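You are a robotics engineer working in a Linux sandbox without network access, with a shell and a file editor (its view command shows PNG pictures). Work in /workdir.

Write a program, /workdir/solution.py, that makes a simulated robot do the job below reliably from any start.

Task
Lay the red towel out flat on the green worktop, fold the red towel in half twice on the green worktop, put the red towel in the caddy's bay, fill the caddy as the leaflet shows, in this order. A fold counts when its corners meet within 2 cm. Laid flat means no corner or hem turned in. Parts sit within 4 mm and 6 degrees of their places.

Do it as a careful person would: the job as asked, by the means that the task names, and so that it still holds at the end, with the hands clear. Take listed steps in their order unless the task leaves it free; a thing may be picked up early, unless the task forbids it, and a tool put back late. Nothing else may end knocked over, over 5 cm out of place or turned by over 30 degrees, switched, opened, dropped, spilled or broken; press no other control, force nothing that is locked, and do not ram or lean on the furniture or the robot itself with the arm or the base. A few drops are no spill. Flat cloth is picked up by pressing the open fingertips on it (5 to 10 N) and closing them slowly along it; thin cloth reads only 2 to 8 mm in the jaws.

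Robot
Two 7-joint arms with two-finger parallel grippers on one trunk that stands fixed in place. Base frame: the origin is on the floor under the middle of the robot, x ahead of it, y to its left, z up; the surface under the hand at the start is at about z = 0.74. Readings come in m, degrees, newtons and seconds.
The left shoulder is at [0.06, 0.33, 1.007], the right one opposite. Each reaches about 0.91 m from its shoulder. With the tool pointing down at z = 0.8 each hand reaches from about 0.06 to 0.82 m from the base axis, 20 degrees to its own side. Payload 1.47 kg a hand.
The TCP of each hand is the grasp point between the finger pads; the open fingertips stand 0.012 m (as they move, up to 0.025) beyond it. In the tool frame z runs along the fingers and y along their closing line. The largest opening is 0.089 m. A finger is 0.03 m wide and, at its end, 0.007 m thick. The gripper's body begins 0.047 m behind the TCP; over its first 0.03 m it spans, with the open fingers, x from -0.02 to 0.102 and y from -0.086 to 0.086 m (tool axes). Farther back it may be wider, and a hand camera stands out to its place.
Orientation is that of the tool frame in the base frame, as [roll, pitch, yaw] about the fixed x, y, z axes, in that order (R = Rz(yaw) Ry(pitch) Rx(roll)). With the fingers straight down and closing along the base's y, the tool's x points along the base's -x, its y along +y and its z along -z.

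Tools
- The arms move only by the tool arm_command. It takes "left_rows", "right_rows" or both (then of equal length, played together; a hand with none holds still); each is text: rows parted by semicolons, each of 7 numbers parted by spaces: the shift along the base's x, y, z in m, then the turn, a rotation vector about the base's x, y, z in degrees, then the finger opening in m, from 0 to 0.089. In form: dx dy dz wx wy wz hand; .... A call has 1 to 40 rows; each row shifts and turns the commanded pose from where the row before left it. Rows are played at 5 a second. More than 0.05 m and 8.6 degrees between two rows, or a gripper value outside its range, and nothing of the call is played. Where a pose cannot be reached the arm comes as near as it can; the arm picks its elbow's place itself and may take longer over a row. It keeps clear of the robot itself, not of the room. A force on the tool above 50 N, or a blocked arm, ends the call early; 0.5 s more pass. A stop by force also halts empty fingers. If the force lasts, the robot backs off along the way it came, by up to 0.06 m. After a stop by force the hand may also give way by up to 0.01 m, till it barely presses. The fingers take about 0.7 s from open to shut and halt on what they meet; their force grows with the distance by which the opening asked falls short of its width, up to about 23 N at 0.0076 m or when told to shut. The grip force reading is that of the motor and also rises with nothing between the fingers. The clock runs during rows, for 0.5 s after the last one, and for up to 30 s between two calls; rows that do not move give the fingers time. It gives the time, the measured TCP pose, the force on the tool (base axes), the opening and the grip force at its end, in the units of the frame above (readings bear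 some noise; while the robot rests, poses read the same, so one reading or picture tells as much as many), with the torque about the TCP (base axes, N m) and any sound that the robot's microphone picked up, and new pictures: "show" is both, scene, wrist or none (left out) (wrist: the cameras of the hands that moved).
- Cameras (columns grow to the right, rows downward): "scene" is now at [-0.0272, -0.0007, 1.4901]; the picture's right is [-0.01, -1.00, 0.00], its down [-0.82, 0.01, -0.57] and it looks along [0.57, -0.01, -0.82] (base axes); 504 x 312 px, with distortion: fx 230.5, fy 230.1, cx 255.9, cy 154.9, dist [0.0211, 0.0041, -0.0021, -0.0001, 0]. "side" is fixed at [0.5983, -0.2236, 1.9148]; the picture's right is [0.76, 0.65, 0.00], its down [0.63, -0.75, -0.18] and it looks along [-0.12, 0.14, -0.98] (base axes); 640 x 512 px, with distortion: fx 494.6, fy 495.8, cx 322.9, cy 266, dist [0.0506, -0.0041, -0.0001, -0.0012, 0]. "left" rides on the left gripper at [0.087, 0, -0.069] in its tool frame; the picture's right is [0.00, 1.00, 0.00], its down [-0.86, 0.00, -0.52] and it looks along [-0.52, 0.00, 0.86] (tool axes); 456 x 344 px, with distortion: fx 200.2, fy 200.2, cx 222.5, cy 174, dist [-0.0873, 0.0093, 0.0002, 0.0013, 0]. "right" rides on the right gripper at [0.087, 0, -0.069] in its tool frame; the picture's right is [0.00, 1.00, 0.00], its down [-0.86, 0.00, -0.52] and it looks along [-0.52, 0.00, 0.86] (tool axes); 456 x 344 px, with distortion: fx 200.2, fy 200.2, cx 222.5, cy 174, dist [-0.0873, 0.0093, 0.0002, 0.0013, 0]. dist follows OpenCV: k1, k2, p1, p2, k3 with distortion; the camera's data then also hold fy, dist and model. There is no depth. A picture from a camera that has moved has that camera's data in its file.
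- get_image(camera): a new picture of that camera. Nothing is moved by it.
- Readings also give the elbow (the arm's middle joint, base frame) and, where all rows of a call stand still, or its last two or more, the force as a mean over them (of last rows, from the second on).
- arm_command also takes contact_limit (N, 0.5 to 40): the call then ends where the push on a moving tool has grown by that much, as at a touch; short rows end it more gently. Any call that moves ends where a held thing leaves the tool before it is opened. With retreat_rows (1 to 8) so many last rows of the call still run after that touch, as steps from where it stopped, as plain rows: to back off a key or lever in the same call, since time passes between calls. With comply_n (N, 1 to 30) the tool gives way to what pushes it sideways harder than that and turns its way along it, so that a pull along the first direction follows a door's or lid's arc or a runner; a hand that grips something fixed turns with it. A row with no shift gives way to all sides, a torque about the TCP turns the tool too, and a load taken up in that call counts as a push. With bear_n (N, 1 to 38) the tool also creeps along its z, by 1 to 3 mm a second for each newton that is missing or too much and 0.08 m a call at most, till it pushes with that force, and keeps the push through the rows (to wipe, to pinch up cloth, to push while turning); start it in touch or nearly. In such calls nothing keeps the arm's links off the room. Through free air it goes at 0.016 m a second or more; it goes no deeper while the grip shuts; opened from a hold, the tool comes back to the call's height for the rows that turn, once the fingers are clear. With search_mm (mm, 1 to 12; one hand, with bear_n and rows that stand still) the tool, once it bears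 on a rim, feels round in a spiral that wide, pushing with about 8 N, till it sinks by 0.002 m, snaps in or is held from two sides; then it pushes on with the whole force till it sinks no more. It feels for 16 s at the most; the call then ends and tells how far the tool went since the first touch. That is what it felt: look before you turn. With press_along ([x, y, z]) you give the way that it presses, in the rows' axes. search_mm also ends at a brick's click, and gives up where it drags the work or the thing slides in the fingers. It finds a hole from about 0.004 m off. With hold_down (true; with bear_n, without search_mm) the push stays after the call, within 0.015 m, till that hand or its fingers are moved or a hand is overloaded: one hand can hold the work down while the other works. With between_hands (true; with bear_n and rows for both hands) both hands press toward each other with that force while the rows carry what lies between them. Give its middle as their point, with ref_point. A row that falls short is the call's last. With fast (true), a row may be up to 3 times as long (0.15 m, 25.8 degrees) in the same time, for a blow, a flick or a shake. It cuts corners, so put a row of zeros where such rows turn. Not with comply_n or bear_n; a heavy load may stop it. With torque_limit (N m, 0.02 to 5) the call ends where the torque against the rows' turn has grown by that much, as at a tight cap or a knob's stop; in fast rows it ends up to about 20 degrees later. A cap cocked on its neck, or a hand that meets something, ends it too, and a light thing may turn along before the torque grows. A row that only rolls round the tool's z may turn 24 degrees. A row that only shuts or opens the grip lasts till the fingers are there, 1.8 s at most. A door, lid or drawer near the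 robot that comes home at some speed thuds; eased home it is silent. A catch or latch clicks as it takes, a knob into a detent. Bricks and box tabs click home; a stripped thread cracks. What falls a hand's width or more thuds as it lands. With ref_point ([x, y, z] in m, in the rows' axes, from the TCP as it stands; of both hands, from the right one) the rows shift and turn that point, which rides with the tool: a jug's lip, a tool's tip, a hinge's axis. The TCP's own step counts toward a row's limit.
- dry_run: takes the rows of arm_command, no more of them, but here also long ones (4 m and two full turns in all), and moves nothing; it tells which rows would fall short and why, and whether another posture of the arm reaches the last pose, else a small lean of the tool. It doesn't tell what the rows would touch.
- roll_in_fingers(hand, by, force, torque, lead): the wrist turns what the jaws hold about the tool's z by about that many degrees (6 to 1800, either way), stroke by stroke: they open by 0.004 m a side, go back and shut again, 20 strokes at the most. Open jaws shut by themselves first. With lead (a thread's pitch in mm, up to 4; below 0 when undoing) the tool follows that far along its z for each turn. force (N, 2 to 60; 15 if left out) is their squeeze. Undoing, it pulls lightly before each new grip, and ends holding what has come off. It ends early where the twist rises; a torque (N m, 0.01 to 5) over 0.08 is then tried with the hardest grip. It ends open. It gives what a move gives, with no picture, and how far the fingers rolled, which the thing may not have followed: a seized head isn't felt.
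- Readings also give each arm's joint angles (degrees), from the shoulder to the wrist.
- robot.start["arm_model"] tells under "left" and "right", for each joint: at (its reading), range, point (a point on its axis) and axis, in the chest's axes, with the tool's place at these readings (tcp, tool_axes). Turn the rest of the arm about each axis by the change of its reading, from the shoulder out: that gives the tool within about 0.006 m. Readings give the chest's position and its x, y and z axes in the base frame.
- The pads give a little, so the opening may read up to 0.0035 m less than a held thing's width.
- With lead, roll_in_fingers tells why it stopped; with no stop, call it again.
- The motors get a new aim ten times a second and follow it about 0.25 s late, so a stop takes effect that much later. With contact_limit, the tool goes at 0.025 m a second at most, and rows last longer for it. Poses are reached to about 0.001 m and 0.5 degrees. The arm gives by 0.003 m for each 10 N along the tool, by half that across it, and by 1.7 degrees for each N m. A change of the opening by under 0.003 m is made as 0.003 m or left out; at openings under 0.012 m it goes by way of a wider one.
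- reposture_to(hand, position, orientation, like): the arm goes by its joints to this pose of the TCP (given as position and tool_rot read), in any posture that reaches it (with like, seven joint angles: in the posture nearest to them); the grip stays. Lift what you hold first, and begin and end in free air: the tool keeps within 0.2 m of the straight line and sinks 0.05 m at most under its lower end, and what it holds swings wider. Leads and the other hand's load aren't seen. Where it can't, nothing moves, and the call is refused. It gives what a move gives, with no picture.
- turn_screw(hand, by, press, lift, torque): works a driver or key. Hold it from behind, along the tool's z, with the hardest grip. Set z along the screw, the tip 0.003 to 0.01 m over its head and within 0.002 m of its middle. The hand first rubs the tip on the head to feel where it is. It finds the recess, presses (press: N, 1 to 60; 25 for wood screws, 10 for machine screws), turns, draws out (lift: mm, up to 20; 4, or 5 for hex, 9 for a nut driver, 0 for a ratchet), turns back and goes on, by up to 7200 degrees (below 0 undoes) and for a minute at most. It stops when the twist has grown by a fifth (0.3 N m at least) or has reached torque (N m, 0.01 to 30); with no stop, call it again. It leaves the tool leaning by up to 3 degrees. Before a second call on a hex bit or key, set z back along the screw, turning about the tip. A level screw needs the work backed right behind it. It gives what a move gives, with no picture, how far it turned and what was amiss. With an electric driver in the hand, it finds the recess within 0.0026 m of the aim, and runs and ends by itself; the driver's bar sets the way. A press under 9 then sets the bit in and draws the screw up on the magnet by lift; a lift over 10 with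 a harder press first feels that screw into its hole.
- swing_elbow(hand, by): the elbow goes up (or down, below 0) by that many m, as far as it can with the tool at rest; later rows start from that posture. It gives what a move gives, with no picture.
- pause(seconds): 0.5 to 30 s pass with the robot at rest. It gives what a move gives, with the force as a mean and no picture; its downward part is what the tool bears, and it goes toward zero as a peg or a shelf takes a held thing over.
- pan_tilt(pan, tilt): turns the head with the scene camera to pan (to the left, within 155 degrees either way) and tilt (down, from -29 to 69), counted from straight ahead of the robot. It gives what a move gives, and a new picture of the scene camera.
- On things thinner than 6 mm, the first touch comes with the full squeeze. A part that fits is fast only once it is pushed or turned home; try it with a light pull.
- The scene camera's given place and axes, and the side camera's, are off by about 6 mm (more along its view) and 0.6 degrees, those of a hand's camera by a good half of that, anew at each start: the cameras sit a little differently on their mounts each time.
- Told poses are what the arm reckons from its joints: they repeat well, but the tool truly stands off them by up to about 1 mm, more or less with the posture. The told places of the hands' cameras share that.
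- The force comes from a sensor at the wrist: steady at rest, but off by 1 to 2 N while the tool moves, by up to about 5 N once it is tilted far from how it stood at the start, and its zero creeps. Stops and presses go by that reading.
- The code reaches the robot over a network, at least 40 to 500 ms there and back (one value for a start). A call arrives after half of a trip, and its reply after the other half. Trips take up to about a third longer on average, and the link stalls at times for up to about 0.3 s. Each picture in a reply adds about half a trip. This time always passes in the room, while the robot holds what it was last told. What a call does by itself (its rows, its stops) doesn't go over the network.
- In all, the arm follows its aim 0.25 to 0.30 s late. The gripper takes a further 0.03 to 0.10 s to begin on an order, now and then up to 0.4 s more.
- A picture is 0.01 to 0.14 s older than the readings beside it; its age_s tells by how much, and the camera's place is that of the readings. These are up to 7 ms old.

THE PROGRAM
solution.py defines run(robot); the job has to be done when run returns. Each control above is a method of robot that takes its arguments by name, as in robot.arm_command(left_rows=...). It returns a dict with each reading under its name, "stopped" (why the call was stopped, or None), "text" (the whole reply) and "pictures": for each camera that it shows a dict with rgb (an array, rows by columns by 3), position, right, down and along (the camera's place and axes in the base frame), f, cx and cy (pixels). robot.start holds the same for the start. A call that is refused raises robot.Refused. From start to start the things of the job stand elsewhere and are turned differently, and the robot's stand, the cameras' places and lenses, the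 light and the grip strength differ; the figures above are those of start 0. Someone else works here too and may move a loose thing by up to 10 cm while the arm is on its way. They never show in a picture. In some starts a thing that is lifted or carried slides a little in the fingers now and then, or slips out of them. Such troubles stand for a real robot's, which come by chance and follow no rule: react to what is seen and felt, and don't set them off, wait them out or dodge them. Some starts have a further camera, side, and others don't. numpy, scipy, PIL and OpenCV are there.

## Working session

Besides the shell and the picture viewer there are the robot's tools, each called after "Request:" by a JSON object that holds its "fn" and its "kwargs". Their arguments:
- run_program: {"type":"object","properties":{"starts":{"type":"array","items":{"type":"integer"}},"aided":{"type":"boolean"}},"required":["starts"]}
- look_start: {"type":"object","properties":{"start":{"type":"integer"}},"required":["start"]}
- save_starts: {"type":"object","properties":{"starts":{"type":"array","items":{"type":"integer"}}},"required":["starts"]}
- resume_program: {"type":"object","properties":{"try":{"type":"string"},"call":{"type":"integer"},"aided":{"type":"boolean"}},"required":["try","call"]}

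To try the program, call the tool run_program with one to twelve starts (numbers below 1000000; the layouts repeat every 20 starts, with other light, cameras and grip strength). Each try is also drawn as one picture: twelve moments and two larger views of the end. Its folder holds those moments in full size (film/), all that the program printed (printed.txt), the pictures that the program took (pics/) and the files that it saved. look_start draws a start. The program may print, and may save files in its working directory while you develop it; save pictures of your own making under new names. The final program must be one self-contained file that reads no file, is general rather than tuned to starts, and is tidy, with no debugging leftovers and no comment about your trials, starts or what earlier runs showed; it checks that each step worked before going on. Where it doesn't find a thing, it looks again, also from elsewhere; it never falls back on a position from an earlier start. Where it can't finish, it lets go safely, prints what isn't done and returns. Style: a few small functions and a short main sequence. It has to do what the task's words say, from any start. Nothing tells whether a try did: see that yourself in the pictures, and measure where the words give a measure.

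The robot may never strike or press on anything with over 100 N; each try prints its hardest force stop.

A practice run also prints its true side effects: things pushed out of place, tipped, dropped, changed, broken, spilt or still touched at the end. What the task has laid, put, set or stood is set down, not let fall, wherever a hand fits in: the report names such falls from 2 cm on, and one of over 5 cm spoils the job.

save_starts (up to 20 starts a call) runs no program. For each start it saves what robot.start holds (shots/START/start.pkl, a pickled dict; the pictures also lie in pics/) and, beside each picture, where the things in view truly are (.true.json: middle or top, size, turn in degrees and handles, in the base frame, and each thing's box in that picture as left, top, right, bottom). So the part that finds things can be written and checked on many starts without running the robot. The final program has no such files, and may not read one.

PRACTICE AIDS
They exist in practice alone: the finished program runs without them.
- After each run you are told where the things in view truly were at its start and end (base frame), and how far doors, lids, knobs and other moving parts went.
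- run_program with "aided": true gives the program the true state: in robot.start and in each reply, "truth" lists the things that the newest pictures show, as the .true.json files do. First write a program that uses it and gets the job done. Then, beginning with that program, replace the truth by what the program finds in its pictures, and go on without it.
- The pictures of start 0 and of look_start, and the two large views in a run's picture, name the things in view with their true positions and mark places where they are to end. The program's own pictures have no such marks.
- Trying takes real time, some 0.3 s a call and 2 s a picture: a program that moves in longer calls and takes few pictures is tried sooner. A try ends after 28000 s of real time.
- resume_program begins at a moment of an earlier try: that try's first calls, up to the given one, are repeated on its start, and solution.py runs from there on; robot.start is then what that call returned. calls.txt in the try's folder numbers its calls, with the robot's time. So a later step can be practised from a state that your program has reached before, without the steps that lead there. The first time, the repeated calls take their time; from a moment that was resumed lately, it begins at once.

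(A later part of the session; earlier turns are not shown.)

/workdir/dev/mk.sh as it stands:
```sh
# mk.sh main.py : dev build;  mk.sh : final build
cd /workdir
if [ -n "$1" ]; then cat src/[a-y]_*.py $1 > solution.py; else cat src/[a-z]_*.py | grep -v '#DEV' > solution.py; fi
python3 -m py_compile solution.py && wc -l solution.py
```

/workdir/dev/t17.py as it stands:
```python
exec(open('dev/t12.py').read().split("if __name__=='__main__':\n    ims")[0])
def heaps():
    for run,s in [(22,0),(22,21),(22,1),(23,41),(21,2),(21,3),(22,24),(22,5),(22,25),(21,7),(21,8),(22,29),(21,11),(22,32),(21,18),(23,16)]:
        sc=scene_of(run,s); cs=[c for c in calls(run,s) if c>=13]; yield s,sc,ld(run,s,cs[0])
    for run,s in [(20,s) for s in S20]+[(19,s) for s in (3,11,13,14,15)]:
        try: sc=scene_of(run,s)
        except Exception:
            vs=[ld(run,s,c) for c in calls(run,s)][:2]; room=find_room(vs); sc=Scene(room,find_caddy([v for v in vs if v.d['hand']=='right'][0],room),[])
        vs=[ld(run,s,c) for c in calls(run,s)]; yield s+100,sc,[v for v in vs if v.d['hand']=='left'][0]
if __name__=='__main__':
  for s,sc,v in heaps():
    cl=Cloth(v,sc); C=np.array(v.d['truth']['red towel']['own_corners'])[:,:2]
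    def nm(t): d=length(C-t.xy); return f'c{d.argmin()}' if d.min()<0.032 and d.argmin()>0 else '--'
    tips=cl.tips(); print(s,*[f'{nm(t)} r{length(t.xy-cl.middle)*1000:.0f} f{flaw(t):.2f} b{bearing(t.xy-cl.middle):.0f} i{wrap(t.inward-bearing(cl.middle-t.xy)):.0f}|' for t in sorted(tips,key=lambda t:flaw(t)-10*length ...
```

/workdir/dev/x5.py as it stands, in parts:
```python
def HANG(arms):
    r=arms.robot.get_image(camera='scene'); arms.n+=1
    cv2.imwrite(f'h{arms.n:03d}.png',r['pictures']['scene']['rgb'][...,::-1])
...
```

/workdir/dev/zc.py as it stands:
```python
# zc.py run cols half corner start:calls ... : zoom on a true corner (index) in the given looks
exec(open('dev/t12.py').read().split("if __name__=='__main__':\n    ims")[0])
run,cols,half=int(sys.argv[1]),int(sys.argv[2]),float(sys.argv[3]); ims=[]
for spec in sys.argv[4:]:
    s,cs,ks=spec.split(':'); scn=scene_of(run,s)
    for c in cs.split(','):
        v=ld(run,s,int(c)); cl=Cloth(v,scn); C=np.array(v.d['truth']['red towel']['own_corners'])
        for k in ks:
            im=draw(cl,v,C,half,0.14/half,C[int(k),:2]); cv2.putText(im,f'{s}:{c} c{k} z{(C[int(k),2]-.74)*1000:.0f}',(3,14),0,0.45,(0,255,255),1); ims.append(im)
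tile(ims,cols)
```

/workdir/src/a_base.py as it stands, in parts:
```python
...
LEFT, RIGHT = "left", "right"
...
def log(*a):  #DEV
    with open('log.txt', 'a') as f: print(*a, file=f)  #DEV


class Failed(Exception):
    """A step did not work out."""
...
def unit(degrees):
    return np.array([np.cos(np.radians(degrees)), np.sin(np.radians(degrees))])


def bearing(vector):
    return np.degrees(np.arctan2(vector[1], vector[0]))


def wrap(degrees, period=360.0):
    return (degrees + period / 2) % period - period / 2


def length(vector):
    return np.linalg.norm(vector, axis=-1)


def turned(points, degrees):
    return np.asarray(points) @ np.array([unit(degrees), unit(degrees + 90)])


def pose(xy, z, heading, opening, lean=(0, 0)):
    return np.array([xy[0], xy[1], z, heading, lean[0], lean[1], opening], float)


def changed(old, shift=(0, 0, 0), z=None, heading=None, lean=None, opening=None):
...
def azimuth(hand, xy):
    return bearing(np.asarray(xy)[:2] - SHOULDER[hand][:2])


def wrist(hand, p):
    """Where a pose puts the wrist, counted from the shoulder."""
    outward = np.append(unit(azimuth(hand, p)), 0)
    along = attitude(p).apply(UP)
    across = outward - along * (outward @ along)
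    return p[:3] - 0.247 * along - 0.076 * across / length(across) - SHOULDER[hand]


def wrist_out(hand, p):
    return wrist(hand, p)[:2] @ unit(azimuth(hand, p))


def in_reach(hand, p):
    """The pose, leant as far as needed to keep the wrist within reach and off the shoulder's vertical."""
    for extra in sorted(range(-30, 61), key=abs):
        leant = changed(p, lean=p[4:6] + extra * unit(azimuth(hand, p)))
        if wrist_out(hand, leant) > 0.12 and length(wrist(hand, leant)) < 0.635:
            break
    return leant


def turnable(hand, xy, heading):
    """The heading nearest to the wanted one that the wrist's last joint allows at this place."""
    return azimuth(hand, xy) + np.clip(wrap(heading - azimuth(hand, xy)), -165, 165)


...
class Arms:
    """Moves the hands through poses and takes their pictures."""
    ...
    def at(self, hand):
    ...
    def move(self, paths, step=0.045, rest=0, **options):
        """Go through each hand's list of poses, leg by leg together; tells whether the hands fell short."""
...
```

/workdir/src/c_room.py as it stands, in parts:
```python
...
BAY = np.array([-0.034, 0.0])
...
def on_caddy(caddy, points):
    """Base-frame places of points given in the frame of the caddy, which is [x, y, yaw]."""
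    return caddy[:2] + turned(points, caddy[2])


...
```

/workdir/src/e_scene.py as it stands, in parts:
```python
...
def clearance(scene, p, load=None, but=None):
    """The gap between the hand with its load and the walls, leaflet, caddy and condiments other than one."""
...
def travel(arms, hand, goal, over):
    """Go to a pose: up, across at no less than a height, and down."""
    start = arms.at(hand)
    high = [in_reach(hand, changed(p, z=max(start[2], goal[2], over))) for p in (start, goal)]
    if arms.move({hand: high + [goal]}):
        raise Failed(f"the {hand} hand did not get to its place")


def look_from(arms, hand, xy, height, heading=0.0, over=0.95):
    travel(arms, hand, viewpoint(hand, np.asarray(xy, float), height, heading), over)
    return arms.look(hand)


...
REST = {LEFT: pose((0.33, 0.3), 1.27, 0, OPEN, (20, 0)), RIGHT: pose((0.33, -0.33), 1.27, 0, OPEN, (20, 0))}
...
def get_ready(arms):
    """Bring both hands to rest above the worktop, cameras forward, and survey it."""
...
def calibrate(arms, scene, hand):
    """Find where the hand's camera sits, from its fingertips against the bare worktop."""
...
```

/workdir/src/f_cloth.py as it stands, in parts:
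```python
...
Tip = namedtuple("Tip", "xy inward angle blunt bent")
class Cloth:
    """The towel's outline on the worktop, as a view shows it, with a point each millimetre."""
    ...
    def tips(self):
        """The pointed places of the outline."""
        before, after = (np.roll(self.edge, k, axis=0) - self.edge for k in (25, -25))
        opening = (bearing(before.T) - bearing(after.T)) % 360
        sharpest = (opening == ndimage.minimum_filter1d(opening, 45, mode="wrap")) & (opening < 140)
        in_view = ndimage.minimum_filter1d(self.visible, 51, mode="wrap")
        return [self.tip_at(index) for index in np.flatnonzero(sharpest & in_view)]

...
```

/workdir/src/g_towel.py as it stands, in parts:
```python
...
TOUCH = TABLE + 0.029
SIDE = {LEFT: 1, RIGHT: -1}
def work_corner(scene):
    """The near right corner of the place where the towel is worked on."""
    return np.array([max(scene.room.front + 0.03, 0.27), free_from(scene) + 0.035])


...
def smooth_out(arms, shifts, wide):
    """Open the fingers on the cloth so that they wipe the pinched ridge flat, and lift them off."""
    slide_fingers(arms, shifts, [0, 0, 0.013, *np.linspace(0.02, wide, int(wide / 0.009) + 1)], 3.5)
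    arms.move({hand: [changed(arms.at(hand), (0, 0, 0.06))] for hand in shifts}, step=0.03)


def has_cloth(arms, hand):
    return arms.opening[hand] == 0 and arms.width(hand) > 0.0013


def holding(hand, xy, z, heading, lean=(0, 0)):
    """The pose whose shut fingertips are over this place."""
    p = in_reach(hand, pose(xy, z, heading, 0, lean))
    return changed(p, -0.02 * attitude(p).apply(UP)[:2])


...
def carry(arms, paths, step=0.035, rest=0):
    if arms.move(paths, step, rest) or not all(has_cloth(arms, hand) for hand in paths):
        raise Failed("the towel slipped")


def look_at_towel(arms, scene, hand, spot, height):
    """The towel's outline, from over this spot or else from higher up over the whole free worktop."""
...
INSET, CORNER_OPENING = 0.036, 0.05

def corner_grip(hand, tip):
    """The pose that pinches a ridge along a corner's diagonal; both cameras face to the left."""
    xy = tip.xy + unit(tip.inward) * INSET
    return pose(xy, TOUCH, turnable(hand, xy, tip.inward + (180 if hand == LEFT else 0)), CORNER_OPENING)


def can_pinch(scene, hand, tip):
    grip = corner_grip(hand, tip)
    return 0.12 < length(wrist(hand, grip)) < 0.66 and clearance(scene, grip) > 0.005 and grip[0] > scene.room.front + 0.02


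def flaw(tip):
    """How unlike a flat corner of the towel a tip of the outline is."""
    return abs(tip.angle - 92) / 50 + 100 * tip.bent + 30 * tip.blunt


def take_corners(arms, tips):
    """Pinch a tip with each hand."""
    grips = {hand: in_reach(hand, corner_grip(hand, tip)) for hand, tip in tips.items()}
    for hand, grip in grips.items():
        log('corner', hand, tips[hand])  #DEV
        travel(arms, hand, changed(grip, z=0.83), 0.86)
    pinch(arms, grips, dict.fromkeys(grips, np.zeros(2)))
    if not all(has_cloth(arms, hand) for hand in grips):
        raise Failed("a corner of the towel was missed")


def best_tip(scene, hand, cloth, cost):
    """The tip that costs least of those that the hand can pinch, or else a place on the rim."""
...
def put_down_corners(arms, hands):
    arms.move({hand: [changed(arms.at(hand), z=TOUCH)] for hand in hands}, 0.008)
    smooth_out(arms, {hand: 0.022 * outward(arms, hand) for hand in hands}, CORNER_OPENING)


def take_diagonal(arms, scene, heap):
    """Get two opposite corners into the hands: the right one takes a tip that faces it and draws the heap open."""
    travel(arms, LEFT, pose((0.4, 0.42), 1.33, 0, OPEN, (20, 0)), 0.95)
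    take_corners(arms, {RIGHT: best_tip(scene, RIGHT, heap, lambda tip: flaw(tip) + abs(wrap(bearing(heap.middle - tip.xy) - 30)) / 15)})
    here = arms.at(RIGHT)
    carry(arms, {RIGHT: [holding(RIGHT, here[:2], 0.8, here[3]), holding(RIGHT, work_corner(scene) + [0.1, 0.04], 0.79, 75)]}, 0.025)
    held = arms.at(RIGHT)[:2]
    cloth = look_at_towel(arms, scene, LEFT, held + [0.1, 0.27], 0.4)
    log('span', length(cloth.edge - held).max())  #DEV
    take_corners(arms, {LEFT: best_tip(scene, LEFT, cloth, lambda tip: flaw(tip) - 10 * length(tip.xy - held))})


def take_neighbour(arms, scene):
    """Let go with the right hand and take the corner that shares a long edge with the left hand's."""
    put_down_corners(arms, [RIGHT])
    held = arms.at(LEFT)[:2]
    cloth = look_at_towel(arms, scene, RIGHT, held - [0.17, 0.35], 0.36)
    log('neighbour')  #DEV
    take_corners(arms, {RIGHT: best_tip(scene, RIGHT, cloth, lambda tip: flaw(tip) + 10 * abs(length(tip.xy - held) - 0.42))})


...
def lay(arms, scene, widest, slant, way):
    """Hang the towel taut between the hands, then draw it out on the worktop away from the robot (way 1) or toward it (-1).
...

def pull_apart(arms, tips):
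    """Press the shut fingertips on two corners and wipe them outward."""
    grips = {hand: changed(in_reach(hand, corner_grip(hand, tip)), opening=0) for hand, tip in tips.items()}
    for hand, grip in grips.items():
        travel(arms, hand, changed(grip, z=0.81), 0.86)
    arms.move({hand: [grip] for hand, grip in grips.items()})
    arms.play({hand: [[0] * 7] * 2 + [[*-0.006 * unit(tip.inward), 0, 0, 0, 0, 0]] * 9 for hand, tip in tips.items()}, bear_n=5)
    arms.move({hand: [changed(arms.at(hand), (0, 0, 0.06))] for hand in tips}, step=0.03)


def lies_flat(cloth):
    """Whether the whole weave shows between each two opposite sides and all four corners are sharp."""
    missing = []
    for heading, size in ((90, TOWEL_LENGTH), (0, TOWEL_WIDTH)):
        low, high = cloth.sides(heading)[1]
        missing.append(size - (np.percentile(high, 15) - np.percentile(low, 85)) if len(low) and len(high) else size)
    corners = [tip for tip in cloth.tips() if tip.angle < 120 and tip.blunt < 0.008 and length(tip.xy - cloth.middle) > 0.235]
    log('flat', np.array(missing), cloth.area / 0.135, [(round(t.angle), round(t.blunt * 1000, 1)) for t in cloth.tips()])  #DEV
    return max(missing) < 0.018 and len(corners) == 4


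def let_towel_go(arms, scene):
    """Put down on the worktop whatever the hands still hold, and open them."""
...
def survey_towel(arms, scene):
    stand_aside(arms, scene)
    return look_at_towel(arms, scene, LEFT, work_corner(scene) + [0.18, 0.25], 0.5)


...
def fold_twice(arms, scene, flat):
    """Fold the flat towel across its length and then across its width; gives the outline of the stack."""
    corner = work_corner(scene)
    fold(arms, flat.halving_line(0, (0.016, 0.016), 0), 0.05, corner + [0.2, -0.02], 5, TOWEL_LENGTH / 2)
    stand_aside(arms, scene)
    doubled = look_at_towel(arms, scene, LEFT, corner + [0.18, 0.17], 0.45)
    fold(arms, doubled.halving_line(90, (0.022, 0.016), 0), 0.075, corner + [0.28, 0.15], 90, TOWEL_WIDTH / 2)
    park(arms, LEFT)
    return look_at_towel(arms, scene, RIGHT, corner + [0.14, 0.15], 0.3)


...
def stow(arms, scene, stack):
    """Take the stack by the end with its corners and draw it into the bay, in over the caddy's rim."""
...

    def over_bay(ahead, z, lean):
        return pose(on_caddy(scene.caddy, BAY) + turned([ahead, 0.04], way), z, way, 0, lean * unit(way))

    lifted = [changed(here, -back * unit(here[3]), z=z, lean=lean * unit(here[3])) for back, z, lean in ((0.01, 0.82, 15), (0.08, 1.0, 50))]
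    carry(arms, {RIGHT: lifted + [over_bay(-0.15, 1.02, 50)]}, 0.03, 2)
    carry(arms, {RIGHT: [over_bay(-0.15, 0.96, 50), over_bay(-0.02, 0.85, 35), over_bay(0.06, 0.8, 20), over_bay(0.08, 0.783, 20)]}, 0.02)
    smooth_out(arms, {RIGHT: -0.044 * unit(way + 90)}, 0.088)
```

View /workdir/view/a.png

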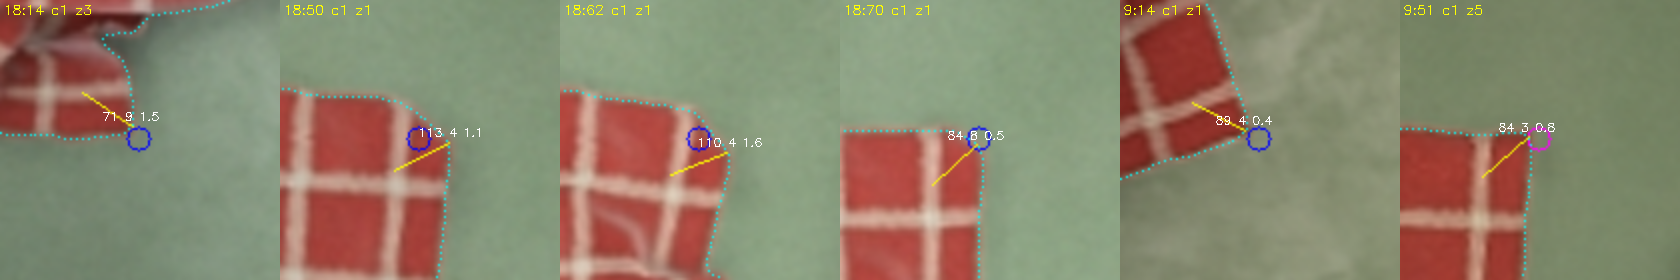

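```bash
cd /workdir
python3 - <<'E'
import re
p='src/a_base.py'; s=open(p).read()
old=s[s.index('def in_reach(hand, p):'):s.index('def turnable')]
new='''def reachable(hand, p):
    """Whether the wrist is within reach and off the shoulder's vertical."""
    return wrist_out(hand, p) > 0.12 and length(wrist(hand, p)) < 0.635


def in_reach(hand, p, toward=None):
    """The pose, leant as little as makes it reachable: along a bearing, or else to or from the shoulder."""
    way = unit(azimuth(hand, p) if toward is None else toward)
    leant = (changed(p, lean=p[4:6] + extra * way) for extra in sorted(range(-60, 61), key=abs))
    return next((q for q in leant if reachable(hand, q)), p)


'''
s=s.replace(old,new); open(p,'w').write(s)

p='src/g_towel.py'; s=open(p).read()
s=s.replace('''def has_cloth(arms, hand):''','''def drag(arms, strokes):
    """Press the shut fingertips on the cloth at each hand's first pose and draw it along to the second."""
    for hand, (start, _) in strokes.items():
        travel(arms, hand, changed(start, z=0.82), 0.86)
    arms.move({hand: [start] for hand, (start, _) in strokes.items()})
    arms.move({hand: [start, start, end] for hand, (start, end) in strokes.items()}, 0.012, bear_n=5)
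    arms.move({hand: [changed(arms.at(hand), (0, 0, 0.06))] for hand in strokes}, 0.03)


def has_cloth(arms, hand):''')
s=s.replace('''def holding(hand, xy, z, heading, lean=(0, 0)):
    """The pose whose shut fingertips are over this place."""
    p = in_reach(hand, pose(xy, z, heading, 0, lean))
''','''def holding(hand, xy, z, heading, lean=0):
    """The pose whose shut fingertips are over this place; on the worktop they stay level with each other."""
    p = in_reach(hand, pose(xy, z, heading, 0, lean * unit(heading)), heading if z < TOUCH + 0.01 else None)
''')
old=s[s.index('def corner_grip'):s.index('def flaw')]
new='''def corner_grip(hand, tip):
    """The pose that pinches a ridge along a corner's diagonal; both cameras face to the left."""
    xy = tip.xy + unit(tip.inward) * INSET
    return changed(holding(hand, xy, TOUCH, turnable(hand, xy, tip.inward + (180 if hand == LEFT else 0))), opening=CORNER_OPENING)


def can_pinch(scene, hand, tip):
    grip = corner_grip(hand, tip)
    return length(grip[4:6]) < 35 and reachable(hand, grip) and clearance(scene, grip) > 0.005 and grip[0] > scene.room.front + 0.02


'''
s=s.replace(old,new)
s=s.replace("grips = {hand: in_reach(hand, corner_grip(hand, tip)) for hand, tip in tips.items()}\n    for hand, grip in grips.items():\n        log('corner'","grips = {hand: corner_grip(hand, tip) for hand, tip in tips.items()}\n    for hand, grip in grips.items():\n        log('corner'")
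old=s[s.index('def take_diagonal'):s.index('def take_neighbour')]
new='''def draw_open(arms, scene, heap):
    """Draw the heap out toward the right hand by a tip that faces it; gives the place of that tip."""
    tip = best_tip(scene, LEFT, heap, lambda tip: flaw(tip) + abs(wrap(bearing(heap.middle - tip.xy) - 30)) / 15)
    log('draw', tip)  #DEV
    start, goal = tip.xy + 0.028 * unit(tip.inward), work_corner(scene) + [0.1, 0.04]
    drag(arms, {LEFT: (holding(LEFT, start, TOUCH, turnable(LEFT, start, tip.inward)), holding(LEFT, goal, TOUCH, 70))})
    return goal


def take_diagonal(arms, scene, heap):
    """Get two opposite corners into the hands: the one that drew the heap open and the one that trails."""
    drawn = draw_open(arms, scene, heap)
    cloth = survey_towel(arms, scene)
    log('span', length(cloth.edge - drawn).max())  #DEV
    take_corners(arms, {LEFT: best_tip(scene, LEFT, cloth, lambda tip: flaw(tip) - 10 * length(tip.xy - drawn)),
                        RIGHT: best_tip(scene, RIGHT, cloth, lambda tip: flaw(tip) + 20 * length(tip.xy - drawn))})


'''
s=s.replace(old,new)
old=s[s.index('def pull_apart'):s.index('def lies_flat')]
s=s.replace(old,'')
old=s[s.index('    def over_bay'):]
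new='''    def over_bay(ahead, z, lean):
        return in_reach(RIGHT, pose(on_caddy(scene.caddy, BAY) + turned([ahead, 0.04], way), z, way, 0, lean * unit(way)), way)

    lifted = [changed(here, -back * unit(here[3]), z=z, lean=lean * unit(here[3])) for back, z, lean in ((0.01, 0.82, 10), (0.08, 1.02, 30))]
    carry(arms, {RIGHT: lifted + [over_bay(-0.1, 1.03, 30)]}, 0.03, 2)
    HANG(arms)  #DEV
    carry(arms, {RIGHT: [over_bay(-0.1, 0.95, 30), over_bay(-0.01, 0.85, 25), over_bay(0.06, 0.8, 20), over_bay(0.085, 0.783, 15)]}, 0.02)
    smooth_out(arms, {RIGHT: -0.044 * unit(way + 90)}, 0.088)
'''
s=s.replace(old,new)
open(p,'w').write(s)
E
grep -n "holding(" src/*.py | grep -v "^src/g_towel.py.*def " | cut -c1-170; cat src/c_room.py | sed -n 1,75p; cat dev/t11.py | head -20
```

```text
src/g_towel.py:86:    return changed(holding(hand, xy, TOUCH, turnable(hand, xy, tip.inward + (180 if hand == LEFT else 0))), opening=CORNER_OPENING)
src/g_towel.py:134:    drag(arms, {LEFT: (holding(LEFT, start, TOUCH, turnable(LEFT, start, tip.inward)), holding(LEFT, goal, TOUCH, 70))})
src/g_towel.py:189:        return {hand: [holding(hand, (start + way * ahead, middle + side * span / 2), z, 90 - side * way * slant) for ahead, z in legs]
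src/g_towel.py:224:        arms.move({hand: [holding(hand, (x, y + SIDE[hand] * out), z, 90) for out, z in ((-0.1, 1.2), (0.1, 0.9), (0.2, 0.79))]}, 0.035)
src/g_towel.py:260:    return {LEFT: holding(LEFT, ends[LEFT], z, heading), RIGHT: holding(RIGHT, ends[RIGHT], z, turnable(RIGHT, ends[RIGHT], heading + 180))}


# ---------------------------------------------------------------- worktop and caddy

Room = namedtuple("Room", "front right left leaflet_foot leaflet_left")
RIM, HOLE_FLOOR = TABLE + 0.034, TABLE + 0.006
CADDY_HALF = np.array([0.137, 0.142])
RACK_EDGE = 0.062
BAY = np.array([-0.034, 0.0])
HOLES = np.array([[0.0992, 0.1037], [0.0992, 0.0327], [0.0992, -0.0374], [0.0992, -0.1037]])
HOLE_RADII = (0.0242, 0.0242, 0.0195, 0.0195)


def find_room(views):
    """The worktop's front and ends and the leaflet's foot, from the green in views of both halves."""
    plans = [Plan(view, (0.1, -0.95), (1.0, 0.95), step=0.004) for view in views]
    green = np.any([ndimage.gaussian_filter(np.nan_to_num(abs(p.red) + abs(p.blue), nan=1), 1) < 0.14 for p in plans], axis=0)
    green = np.any(blobs(ndimage.binary_opening(green, iterations=2), 400) or [green], axis=0)
    x, y = plans[0].xy[:, 0, 0], plans[0].xy[0, :, 1]
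    across = green.sum(0) > 25
    if across.sum() < 150:
        raise Failed("the worktop was not found")
    right, left = y[across][[0, -1]]
    front = np.percentile(x[green.argmax(0)][across], 10)
    foot = np.percentile(x[-1 - green[::-1].argmax(0)][across & (abs(y - right - 0.26) < 0.07)], 85)
    beside_leaflet = green[abs(x - foot - 0.025) < 0.015].any(0) & (y > right + 0.35)
    return Room(front, right, left, foot, y[beside_leaflet.argmax()])


def on_caddy(caddy, points):
    """Base-frame places of points given in the frame of the caddy, which is [x, y, yaw]."""
    return caddy[:2] + turned(points, caddy[2])


def caddy_template(yaw, step):
    """Weights that are positive on the caddy's rack and rim, negative in its holes and round it."""
    cells = turned(grid((-0.22, -0.22), (0.22 + step / 2,) * 2, step), -yaw)
    outside = (abs(cells) - CADDY_HALF).max(-1)
    holes = np.any([length(cells - hole) < radius for hole, radius in zip(HOLES, HOLE_RADII)], axis=0)
    wood = (outside < 0) & ((outside > -0.007) | (cells[..., 0] > RACK_EDGE))
    weights = np.where(holes, -2.0, wood * 1.0) - 0.7 * ((outside > 0.003) & (outside < 0.02))
    return np.float32(weights / weights.clip(0).sum())


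def step_up(plan, layer, low, high, usual):
    """How much a layer rises from some points to others; one strong rise counts as 1."""
    return np.nansum(np.tanh((plan.sample(layer, high) - plan.sample(layer, low)) / usual))


def hole_contrast(plan, xy, index, margin):
    return step_up(plan, plan.light, xy + circle(HOLE_RADII[index] - margin), xy + circle(HOLE_RADII[index] + margin), 0.6)


def caddy_contrast(plan, caddy, margin, empty):
    """How well the caddy's outer edge and its empty holes lie on edges in the plan."""
    outside, inside = (on_caddy(caddy, outline(box(*CADDY_HALF + m), 16)) for m in (margin, -margin))
    holes = on_caddy(caddy, HOLES)
    return 0.5 * step_up(plan, plan.red, outside, inside, 0.3) + sum(hole_contrast(plan, holes[i], i, margin) for i in empty)


def find_caddy(view, room, empty=range(4)):
    """The caddy's place, or None."""
    coarse = Plan(view, (room.front - 0.15, room.right), (room.front + 0.5, room.right + 1.0), RIM, 0.004)
    wood = (abs(coarse.red - 0.39) < 0.14) & (abs(coarse.blue + 0.12) < 0.15) & (coarse.light > -0.5)
    wood = np.float32(wood & (coarse.xy[..., 0] > room.front - 0.03))
    matches = np.array([cv2.matchTemplate(wood, caddy_template(yaw, 0.004), cv2.TM_CCORR) for yaw in range(0, 360, 4)])
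    turn, *cell = np.unravel_index(matches.argmax(), matches.shape)
    log('caddy match', matches.max())  #DEV
    if matches.max() < 0.3:
        return None
    caddy = np.array([*(coarse.low + 0.22 + np.array(cell) * 0.004), 4.0 * turn])
    fine = Plan(view, caddy[:2] - 0.22, caddy[:2] + 0.22, RIM)
    for margin in (0.004, 0.0015):
        caddy = climb(lambda c: caddy_contrast(fine, c, margin, empty), caddy, np.array([1, 1, 300]) * margin)
    return caddy
exec(open('dev/load.py').read())
import re
S20=(0,1,2,4,6,7,8,10,16,17,18,19)
def scene_of(run,s):
    t=open(f'runs/{run:03d}_start{s}/log.txt').read()
    m=re.search(r'Scene\(.*?places=\[\]\)',t,re.S)[0]
    return eval(m.replace('array','np.array'))
if __name__=='__main__':
  for run,S in ((20,S20),(19,S19)):
    for s in S:
        if run==19 and s in S20: continue
        try: sc=scene_of(run,s)
        except Exception as e: print(s,e); continue
        r=sc.room; print(s,np.array(r),sc.caddy,'free',round(free_from(sc),3),'cad left',on_caddy(sc.caddy,box(*CADDY_HALF))[:,1].max().round(3),'width',round(r.left-free_from(sc),3),'cad x-front',round(sc.caddy[0]-r.front,3))
```

```bash
cd /workdir && cat > dev/x6.py <<'E'
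def HANG(arms):
    r=arms.robot.get_image(camera='scene'); arms.n+=1
    cv2.imwrite(f'h{arms.n:03d}.png',r['pictures']['scene']['rgb'][...,::-1])
def run(robot):
    arms=Arms(robot)
    try:
        scene=get_ready(arms); log(scene)
        for h in REST: calibrate(arms,scene,h)
        heap=survey_towel(arms,scene); lies_flat(heap)
        take_diagonal(arms, scene, heap)
        lay(arms, scene, 0.48, 0, 1)
        take_neighbour(arms, scene)
        lay(arms,scene,0.375,45,-1); put_down_corners(arms,SIDE)
        c=survey_towel(arms,scene); lies_flat(c)
        if c.area<0.135*0.87: raise Failed('not flat')
        stack=fold_twice(arms,scene,c); log('stack')
        stow(arms,scene,stack)
        look_from(arms,RIGHT,scene.caddy[:2],0.3); log('stowed')
    except Failed as e: print(e); log('FAILED',e); let_towel_go(arms,scene)
E
python3 - <<'E'
p='src/g_towel.py'; s=open(p).read()
s=s.replace('''    doubled = look_at_towel(arms, scene, LEFT, corner + [0.18, 0.17], 0.45)
''','''    doubled = look_at_towel(arms, scene, LEFT, corner + [0.18, 0.17], 0.45)
    log('doubled')  #DEV
''')
open(p,'w').write(s)
E
sh dev/mk.sh dev/x6.py; cat > dev/t18.py <<'E'
exec(open('dev/t17.py').read().split("if __name__=='__main__':\n  for s")[0])
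for s,sc,v in heaps():
    cl=Cloth(v,sc); C=np.array(v.d['truth']['red towel']['own_corners'])[:,:2]
    tip=best_tip(sc, LEFT, cl, lambda tip: flaw(tip) + abs(wrap(bearing(cl.middle - tip.xy) - 30)) / 15)
    d=length(C-tip.xy); start=tip.xy+0.028*unit(tip.inward); goal=work_corner(sc)+[0.1,0.04]
    a=holding(LEFT, start, TOUCH, turnable(LEFT, start, tip.inward)); b=holding(LEFT,goal,TOUCH,70)
    t2=Tip(goal-0.028*unit(70),70,90,0,0)
    print(s,f'c{d.argmin()} {d.min()*1000:.0f} f{flaw(tip):.2f}',a[:6].round(2),reachable(LEFT,a),b[:6].round(2),reachable(LEFT,b),f'{clearance(sc,a):.2f} {clearance(sc,b):.2f} drag {length(goal-start):.2f}',can_pinch(sc,RIGHT,t2))
E
python3 dev/t18.py
```

```text
1205 solution.py
0 c1 5 f0.24 [ 0.42  0.32  0.77 54.01  0.    0.  ] True [ 0.4   0.05  0.77 70.    0.    0.  ] True 0.25 0.09 drag 0.27 True
21 c1 8 f0.74 [ 0.57  0.29  0.77 65.06  0.    0.  ] True [ 0.5  -0.04  0.77 70.    0.    0.  ] True 0.23 0.07 drag 0.34 True
1 c1 5 f0.71 [ 0.57  0.29  0.77 64.22  0.    0.  ] True [ 0.51 -0.03  0.77 70.    0.    0.  ] True 0.23 0.09 drag 0.32 True
41 c1 8 f0.89 [ 0.57  0.29  0.77 68.22  0.    0.  ] True [ 0.5  -0.03  0.77 70.    0.    0.  ] True 0.23 0.08 drag 0.33 True
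2 c1 6 f0.45 [ 0.51  0.35  0.77 57.27  0.    0.  ] True [ 0.45  0.03  0.77 70.    0.    0.  ] True 0.21 0.08 drag 0.32 True
3 c1 7 f0.38 [ 0.47  0.44  0.77 51.02  0.    0.  ] True [ 0.4   0.01  0.77 70.    0.    0.  ] True 0.12 0.08 drag 0.44 True
24 c1 6 f0.20 [ 0.29  0.36  0.77 20.76  0.    0.  ] True [ 0.37  0.04  0.77 70.    0.    0.  ] True 0.22 0.07 drag 0.33 True
5 c1 6 f0.33 [ 0.52  0.3   0.77 34.78  0.    0.  ] True [ 0.46 -0.03  0.77 70.    0.    0.  ] True 0.21 0.09 drag 0.34 True
25 c1 7 f0.22 [ 0.52  0.3   0.77 34.52  0.    0.  ] True [ 0.46 -0.03  0.77 70.    0.    0.  ] True 0.21 0.10 drag 0.33 True
7 c1 4 f0.36 [ 0.41  0.36  0.77 44.    0.    0.  ] True [ 0.37  0.08  0.77 70.    0.    0.  ] True 0.17 0.11 drag 0.28 True
8 c1 6 f0.25 [ 0.48  0.23  0.77 65.53  0.    0.  ] True [ 0.45 -0.08  0.77 70.    0.    0.  ] True 0.23 0.07 drag 0.31 True
29 c1 4 f0.23 [ 0.35  0.17  0.77 61.79  0.    0.  ] True [ 0.37 -0.04  0.77 70.    0.    0.  ] True 0.26 0.07 drag 0.22 True
11 c1 5 f0.89 [ 0.4   0.45  0.77 64.99  0.    0.  ] True [ 0.37  0.05  0.77 70.    0.    0.  ] True 0.12 0.07 drag 0.40 True
32 c1 6 f0.33 [ 0.46  0.33  0.77 64.32  0.    0.  ] True [ 0.4   0.09  0.77 70.    0.    0.  ] True 0.25 0.10 drag 0.24 True
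18 c1 5 f0.66 [ 0.46  0.25  0.77 53.4   0.    0.  ] True [ 0.4  -0.07  0.77 70.    0.    0.  ] True 0.21 0.08 drag 0.33 True
16 c1 13 f0.48 [ 0.56  0.37  0.77 65.59  0.    0.  ] True [ 0.45 -0.02  0.77 70.    0.    0.  ] True 0.15 0.08 drag 0.41 True
100 c1 6 f0.24 [ 0.41  0.32  0.77 53.52  0.    0.  ] True [ 0.4   0.05  0.77 70.    0.    0.  ] True 0.25 0.09 drag 0.27 True
101 c1 6 f0.58 [ 0.57  0.29  0.77 63.95  0.    0.  ] True [ 0.51 -0.03  0.77 70.    0.    0.  ] True 0.22 0.09 drag 0.32 True
102 c1 8 f0.39 [ 0.51  0.35  0.77 58.26  0.    0.  ] True [ 0.45  0.03  0.77 70.    0.    0.  ] True 0.21 0.08 drag 0.32 True
104 c1 5 f0.24 [ 0.29  0.36  0.77 20.06  0.    0.  ] True [ 0.37  0.04  0.77 70.    0.    0.  ] True 0.22 0.07 drag 0.33 True
106 c1 7 f0.19 [ 0.46  0.33  0.77 39.27  0.    0.  ] True [ 0.4   0.01  0.77 70.    0.    0.  ] True 0.19 0.07 drag 0.33 True
107 c1 10 f0.43 [ 0.42  0.36  0.77 43.77  0.    0.  ] True [ 0.37  0.08  0.77 70.    0.    0.  ] True 0.17 0.11 drag 0.29 True
108 c1 6 f0.22 [ 0.48  0.23  0.77 62.68  0.    0.  ] True [ 0.45 -0.08  0.77 70.    0.    0.  ] True 0.23 0.07 drag 0.31 True
110 c1 5 f0.18 [ 0.49  0.23  0.77 69.72  0.    0.  ] True [ 0.45  0.05  0.77 70.    0.    0.  ] True 0.23 0.17 drag 0.18 True
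116 c1 56 f0.96 [ 0.56  0.39  0.77 16.09  0.    0.  ] True [ 0.45 -0.02  0.77 70.    0.    0.  ] True 0.14 0.08 drag 0.43 True
117 c1 43 f2.30 [ 0.5   0.34  0.77 43.51  0.    0.  ] True [ 0.45 -0.01  0.77 70.    0.    0.  ] True 0.16 0.07 drag 0.36 True
118 c1 6 f0.47 [ 0.46  0.25  0.77 48.94  0.    0.  ] True [ 0.4  -0.07  0.77 70.    0.    0.  ] True 0.21 0.08 drag 0.33 True
119 c1 7 f0.25 [ 0.57  0.28  0.77 88.11  0.    0.  ] True [ 0.45  0.01  0.77 70.    0.    0.  ] True 0.22 0.12 drag 0.29 True
103 c1 10 f0.32 [ 0.48  0.44  0.77 49.58  0.    0.  ] True [ 0.41  0.01  0.77 70.    0.    0.  ] True 0.11 0.08 drag 0.44 True
111 c1 10 f0.58 [ 0.41  0.45  0.77 60.99  0.    0.  ] True [ 0.37  0.04  0.77 70.    0.    0.  ] True 0.11 0.07 drag 0.41 True
113 c1 7 f0.28 [ 0.57  0.27  0.77 73.02  0.    0.  ] True [ 0.5   0.01  0.77 70.    0.    0.  ] True 0.24 0.07 drag 0.27 True
114 c1 48 f0.80 [ 0.47  0.37  0.77 72.96  0.    0.  ] True [ 0.37  0.02  0.77 70.    0.    0.  ] True 0.15 0.07 drag 0.36 True
115 c1 10 f0.29 [ 0.59  0.28  0.77 51.22  0.    0.  ] True [ 0.51 -0.05  0.77 70.    0.    0.  ] True 0.18 0.07 drag 0.34 True
```

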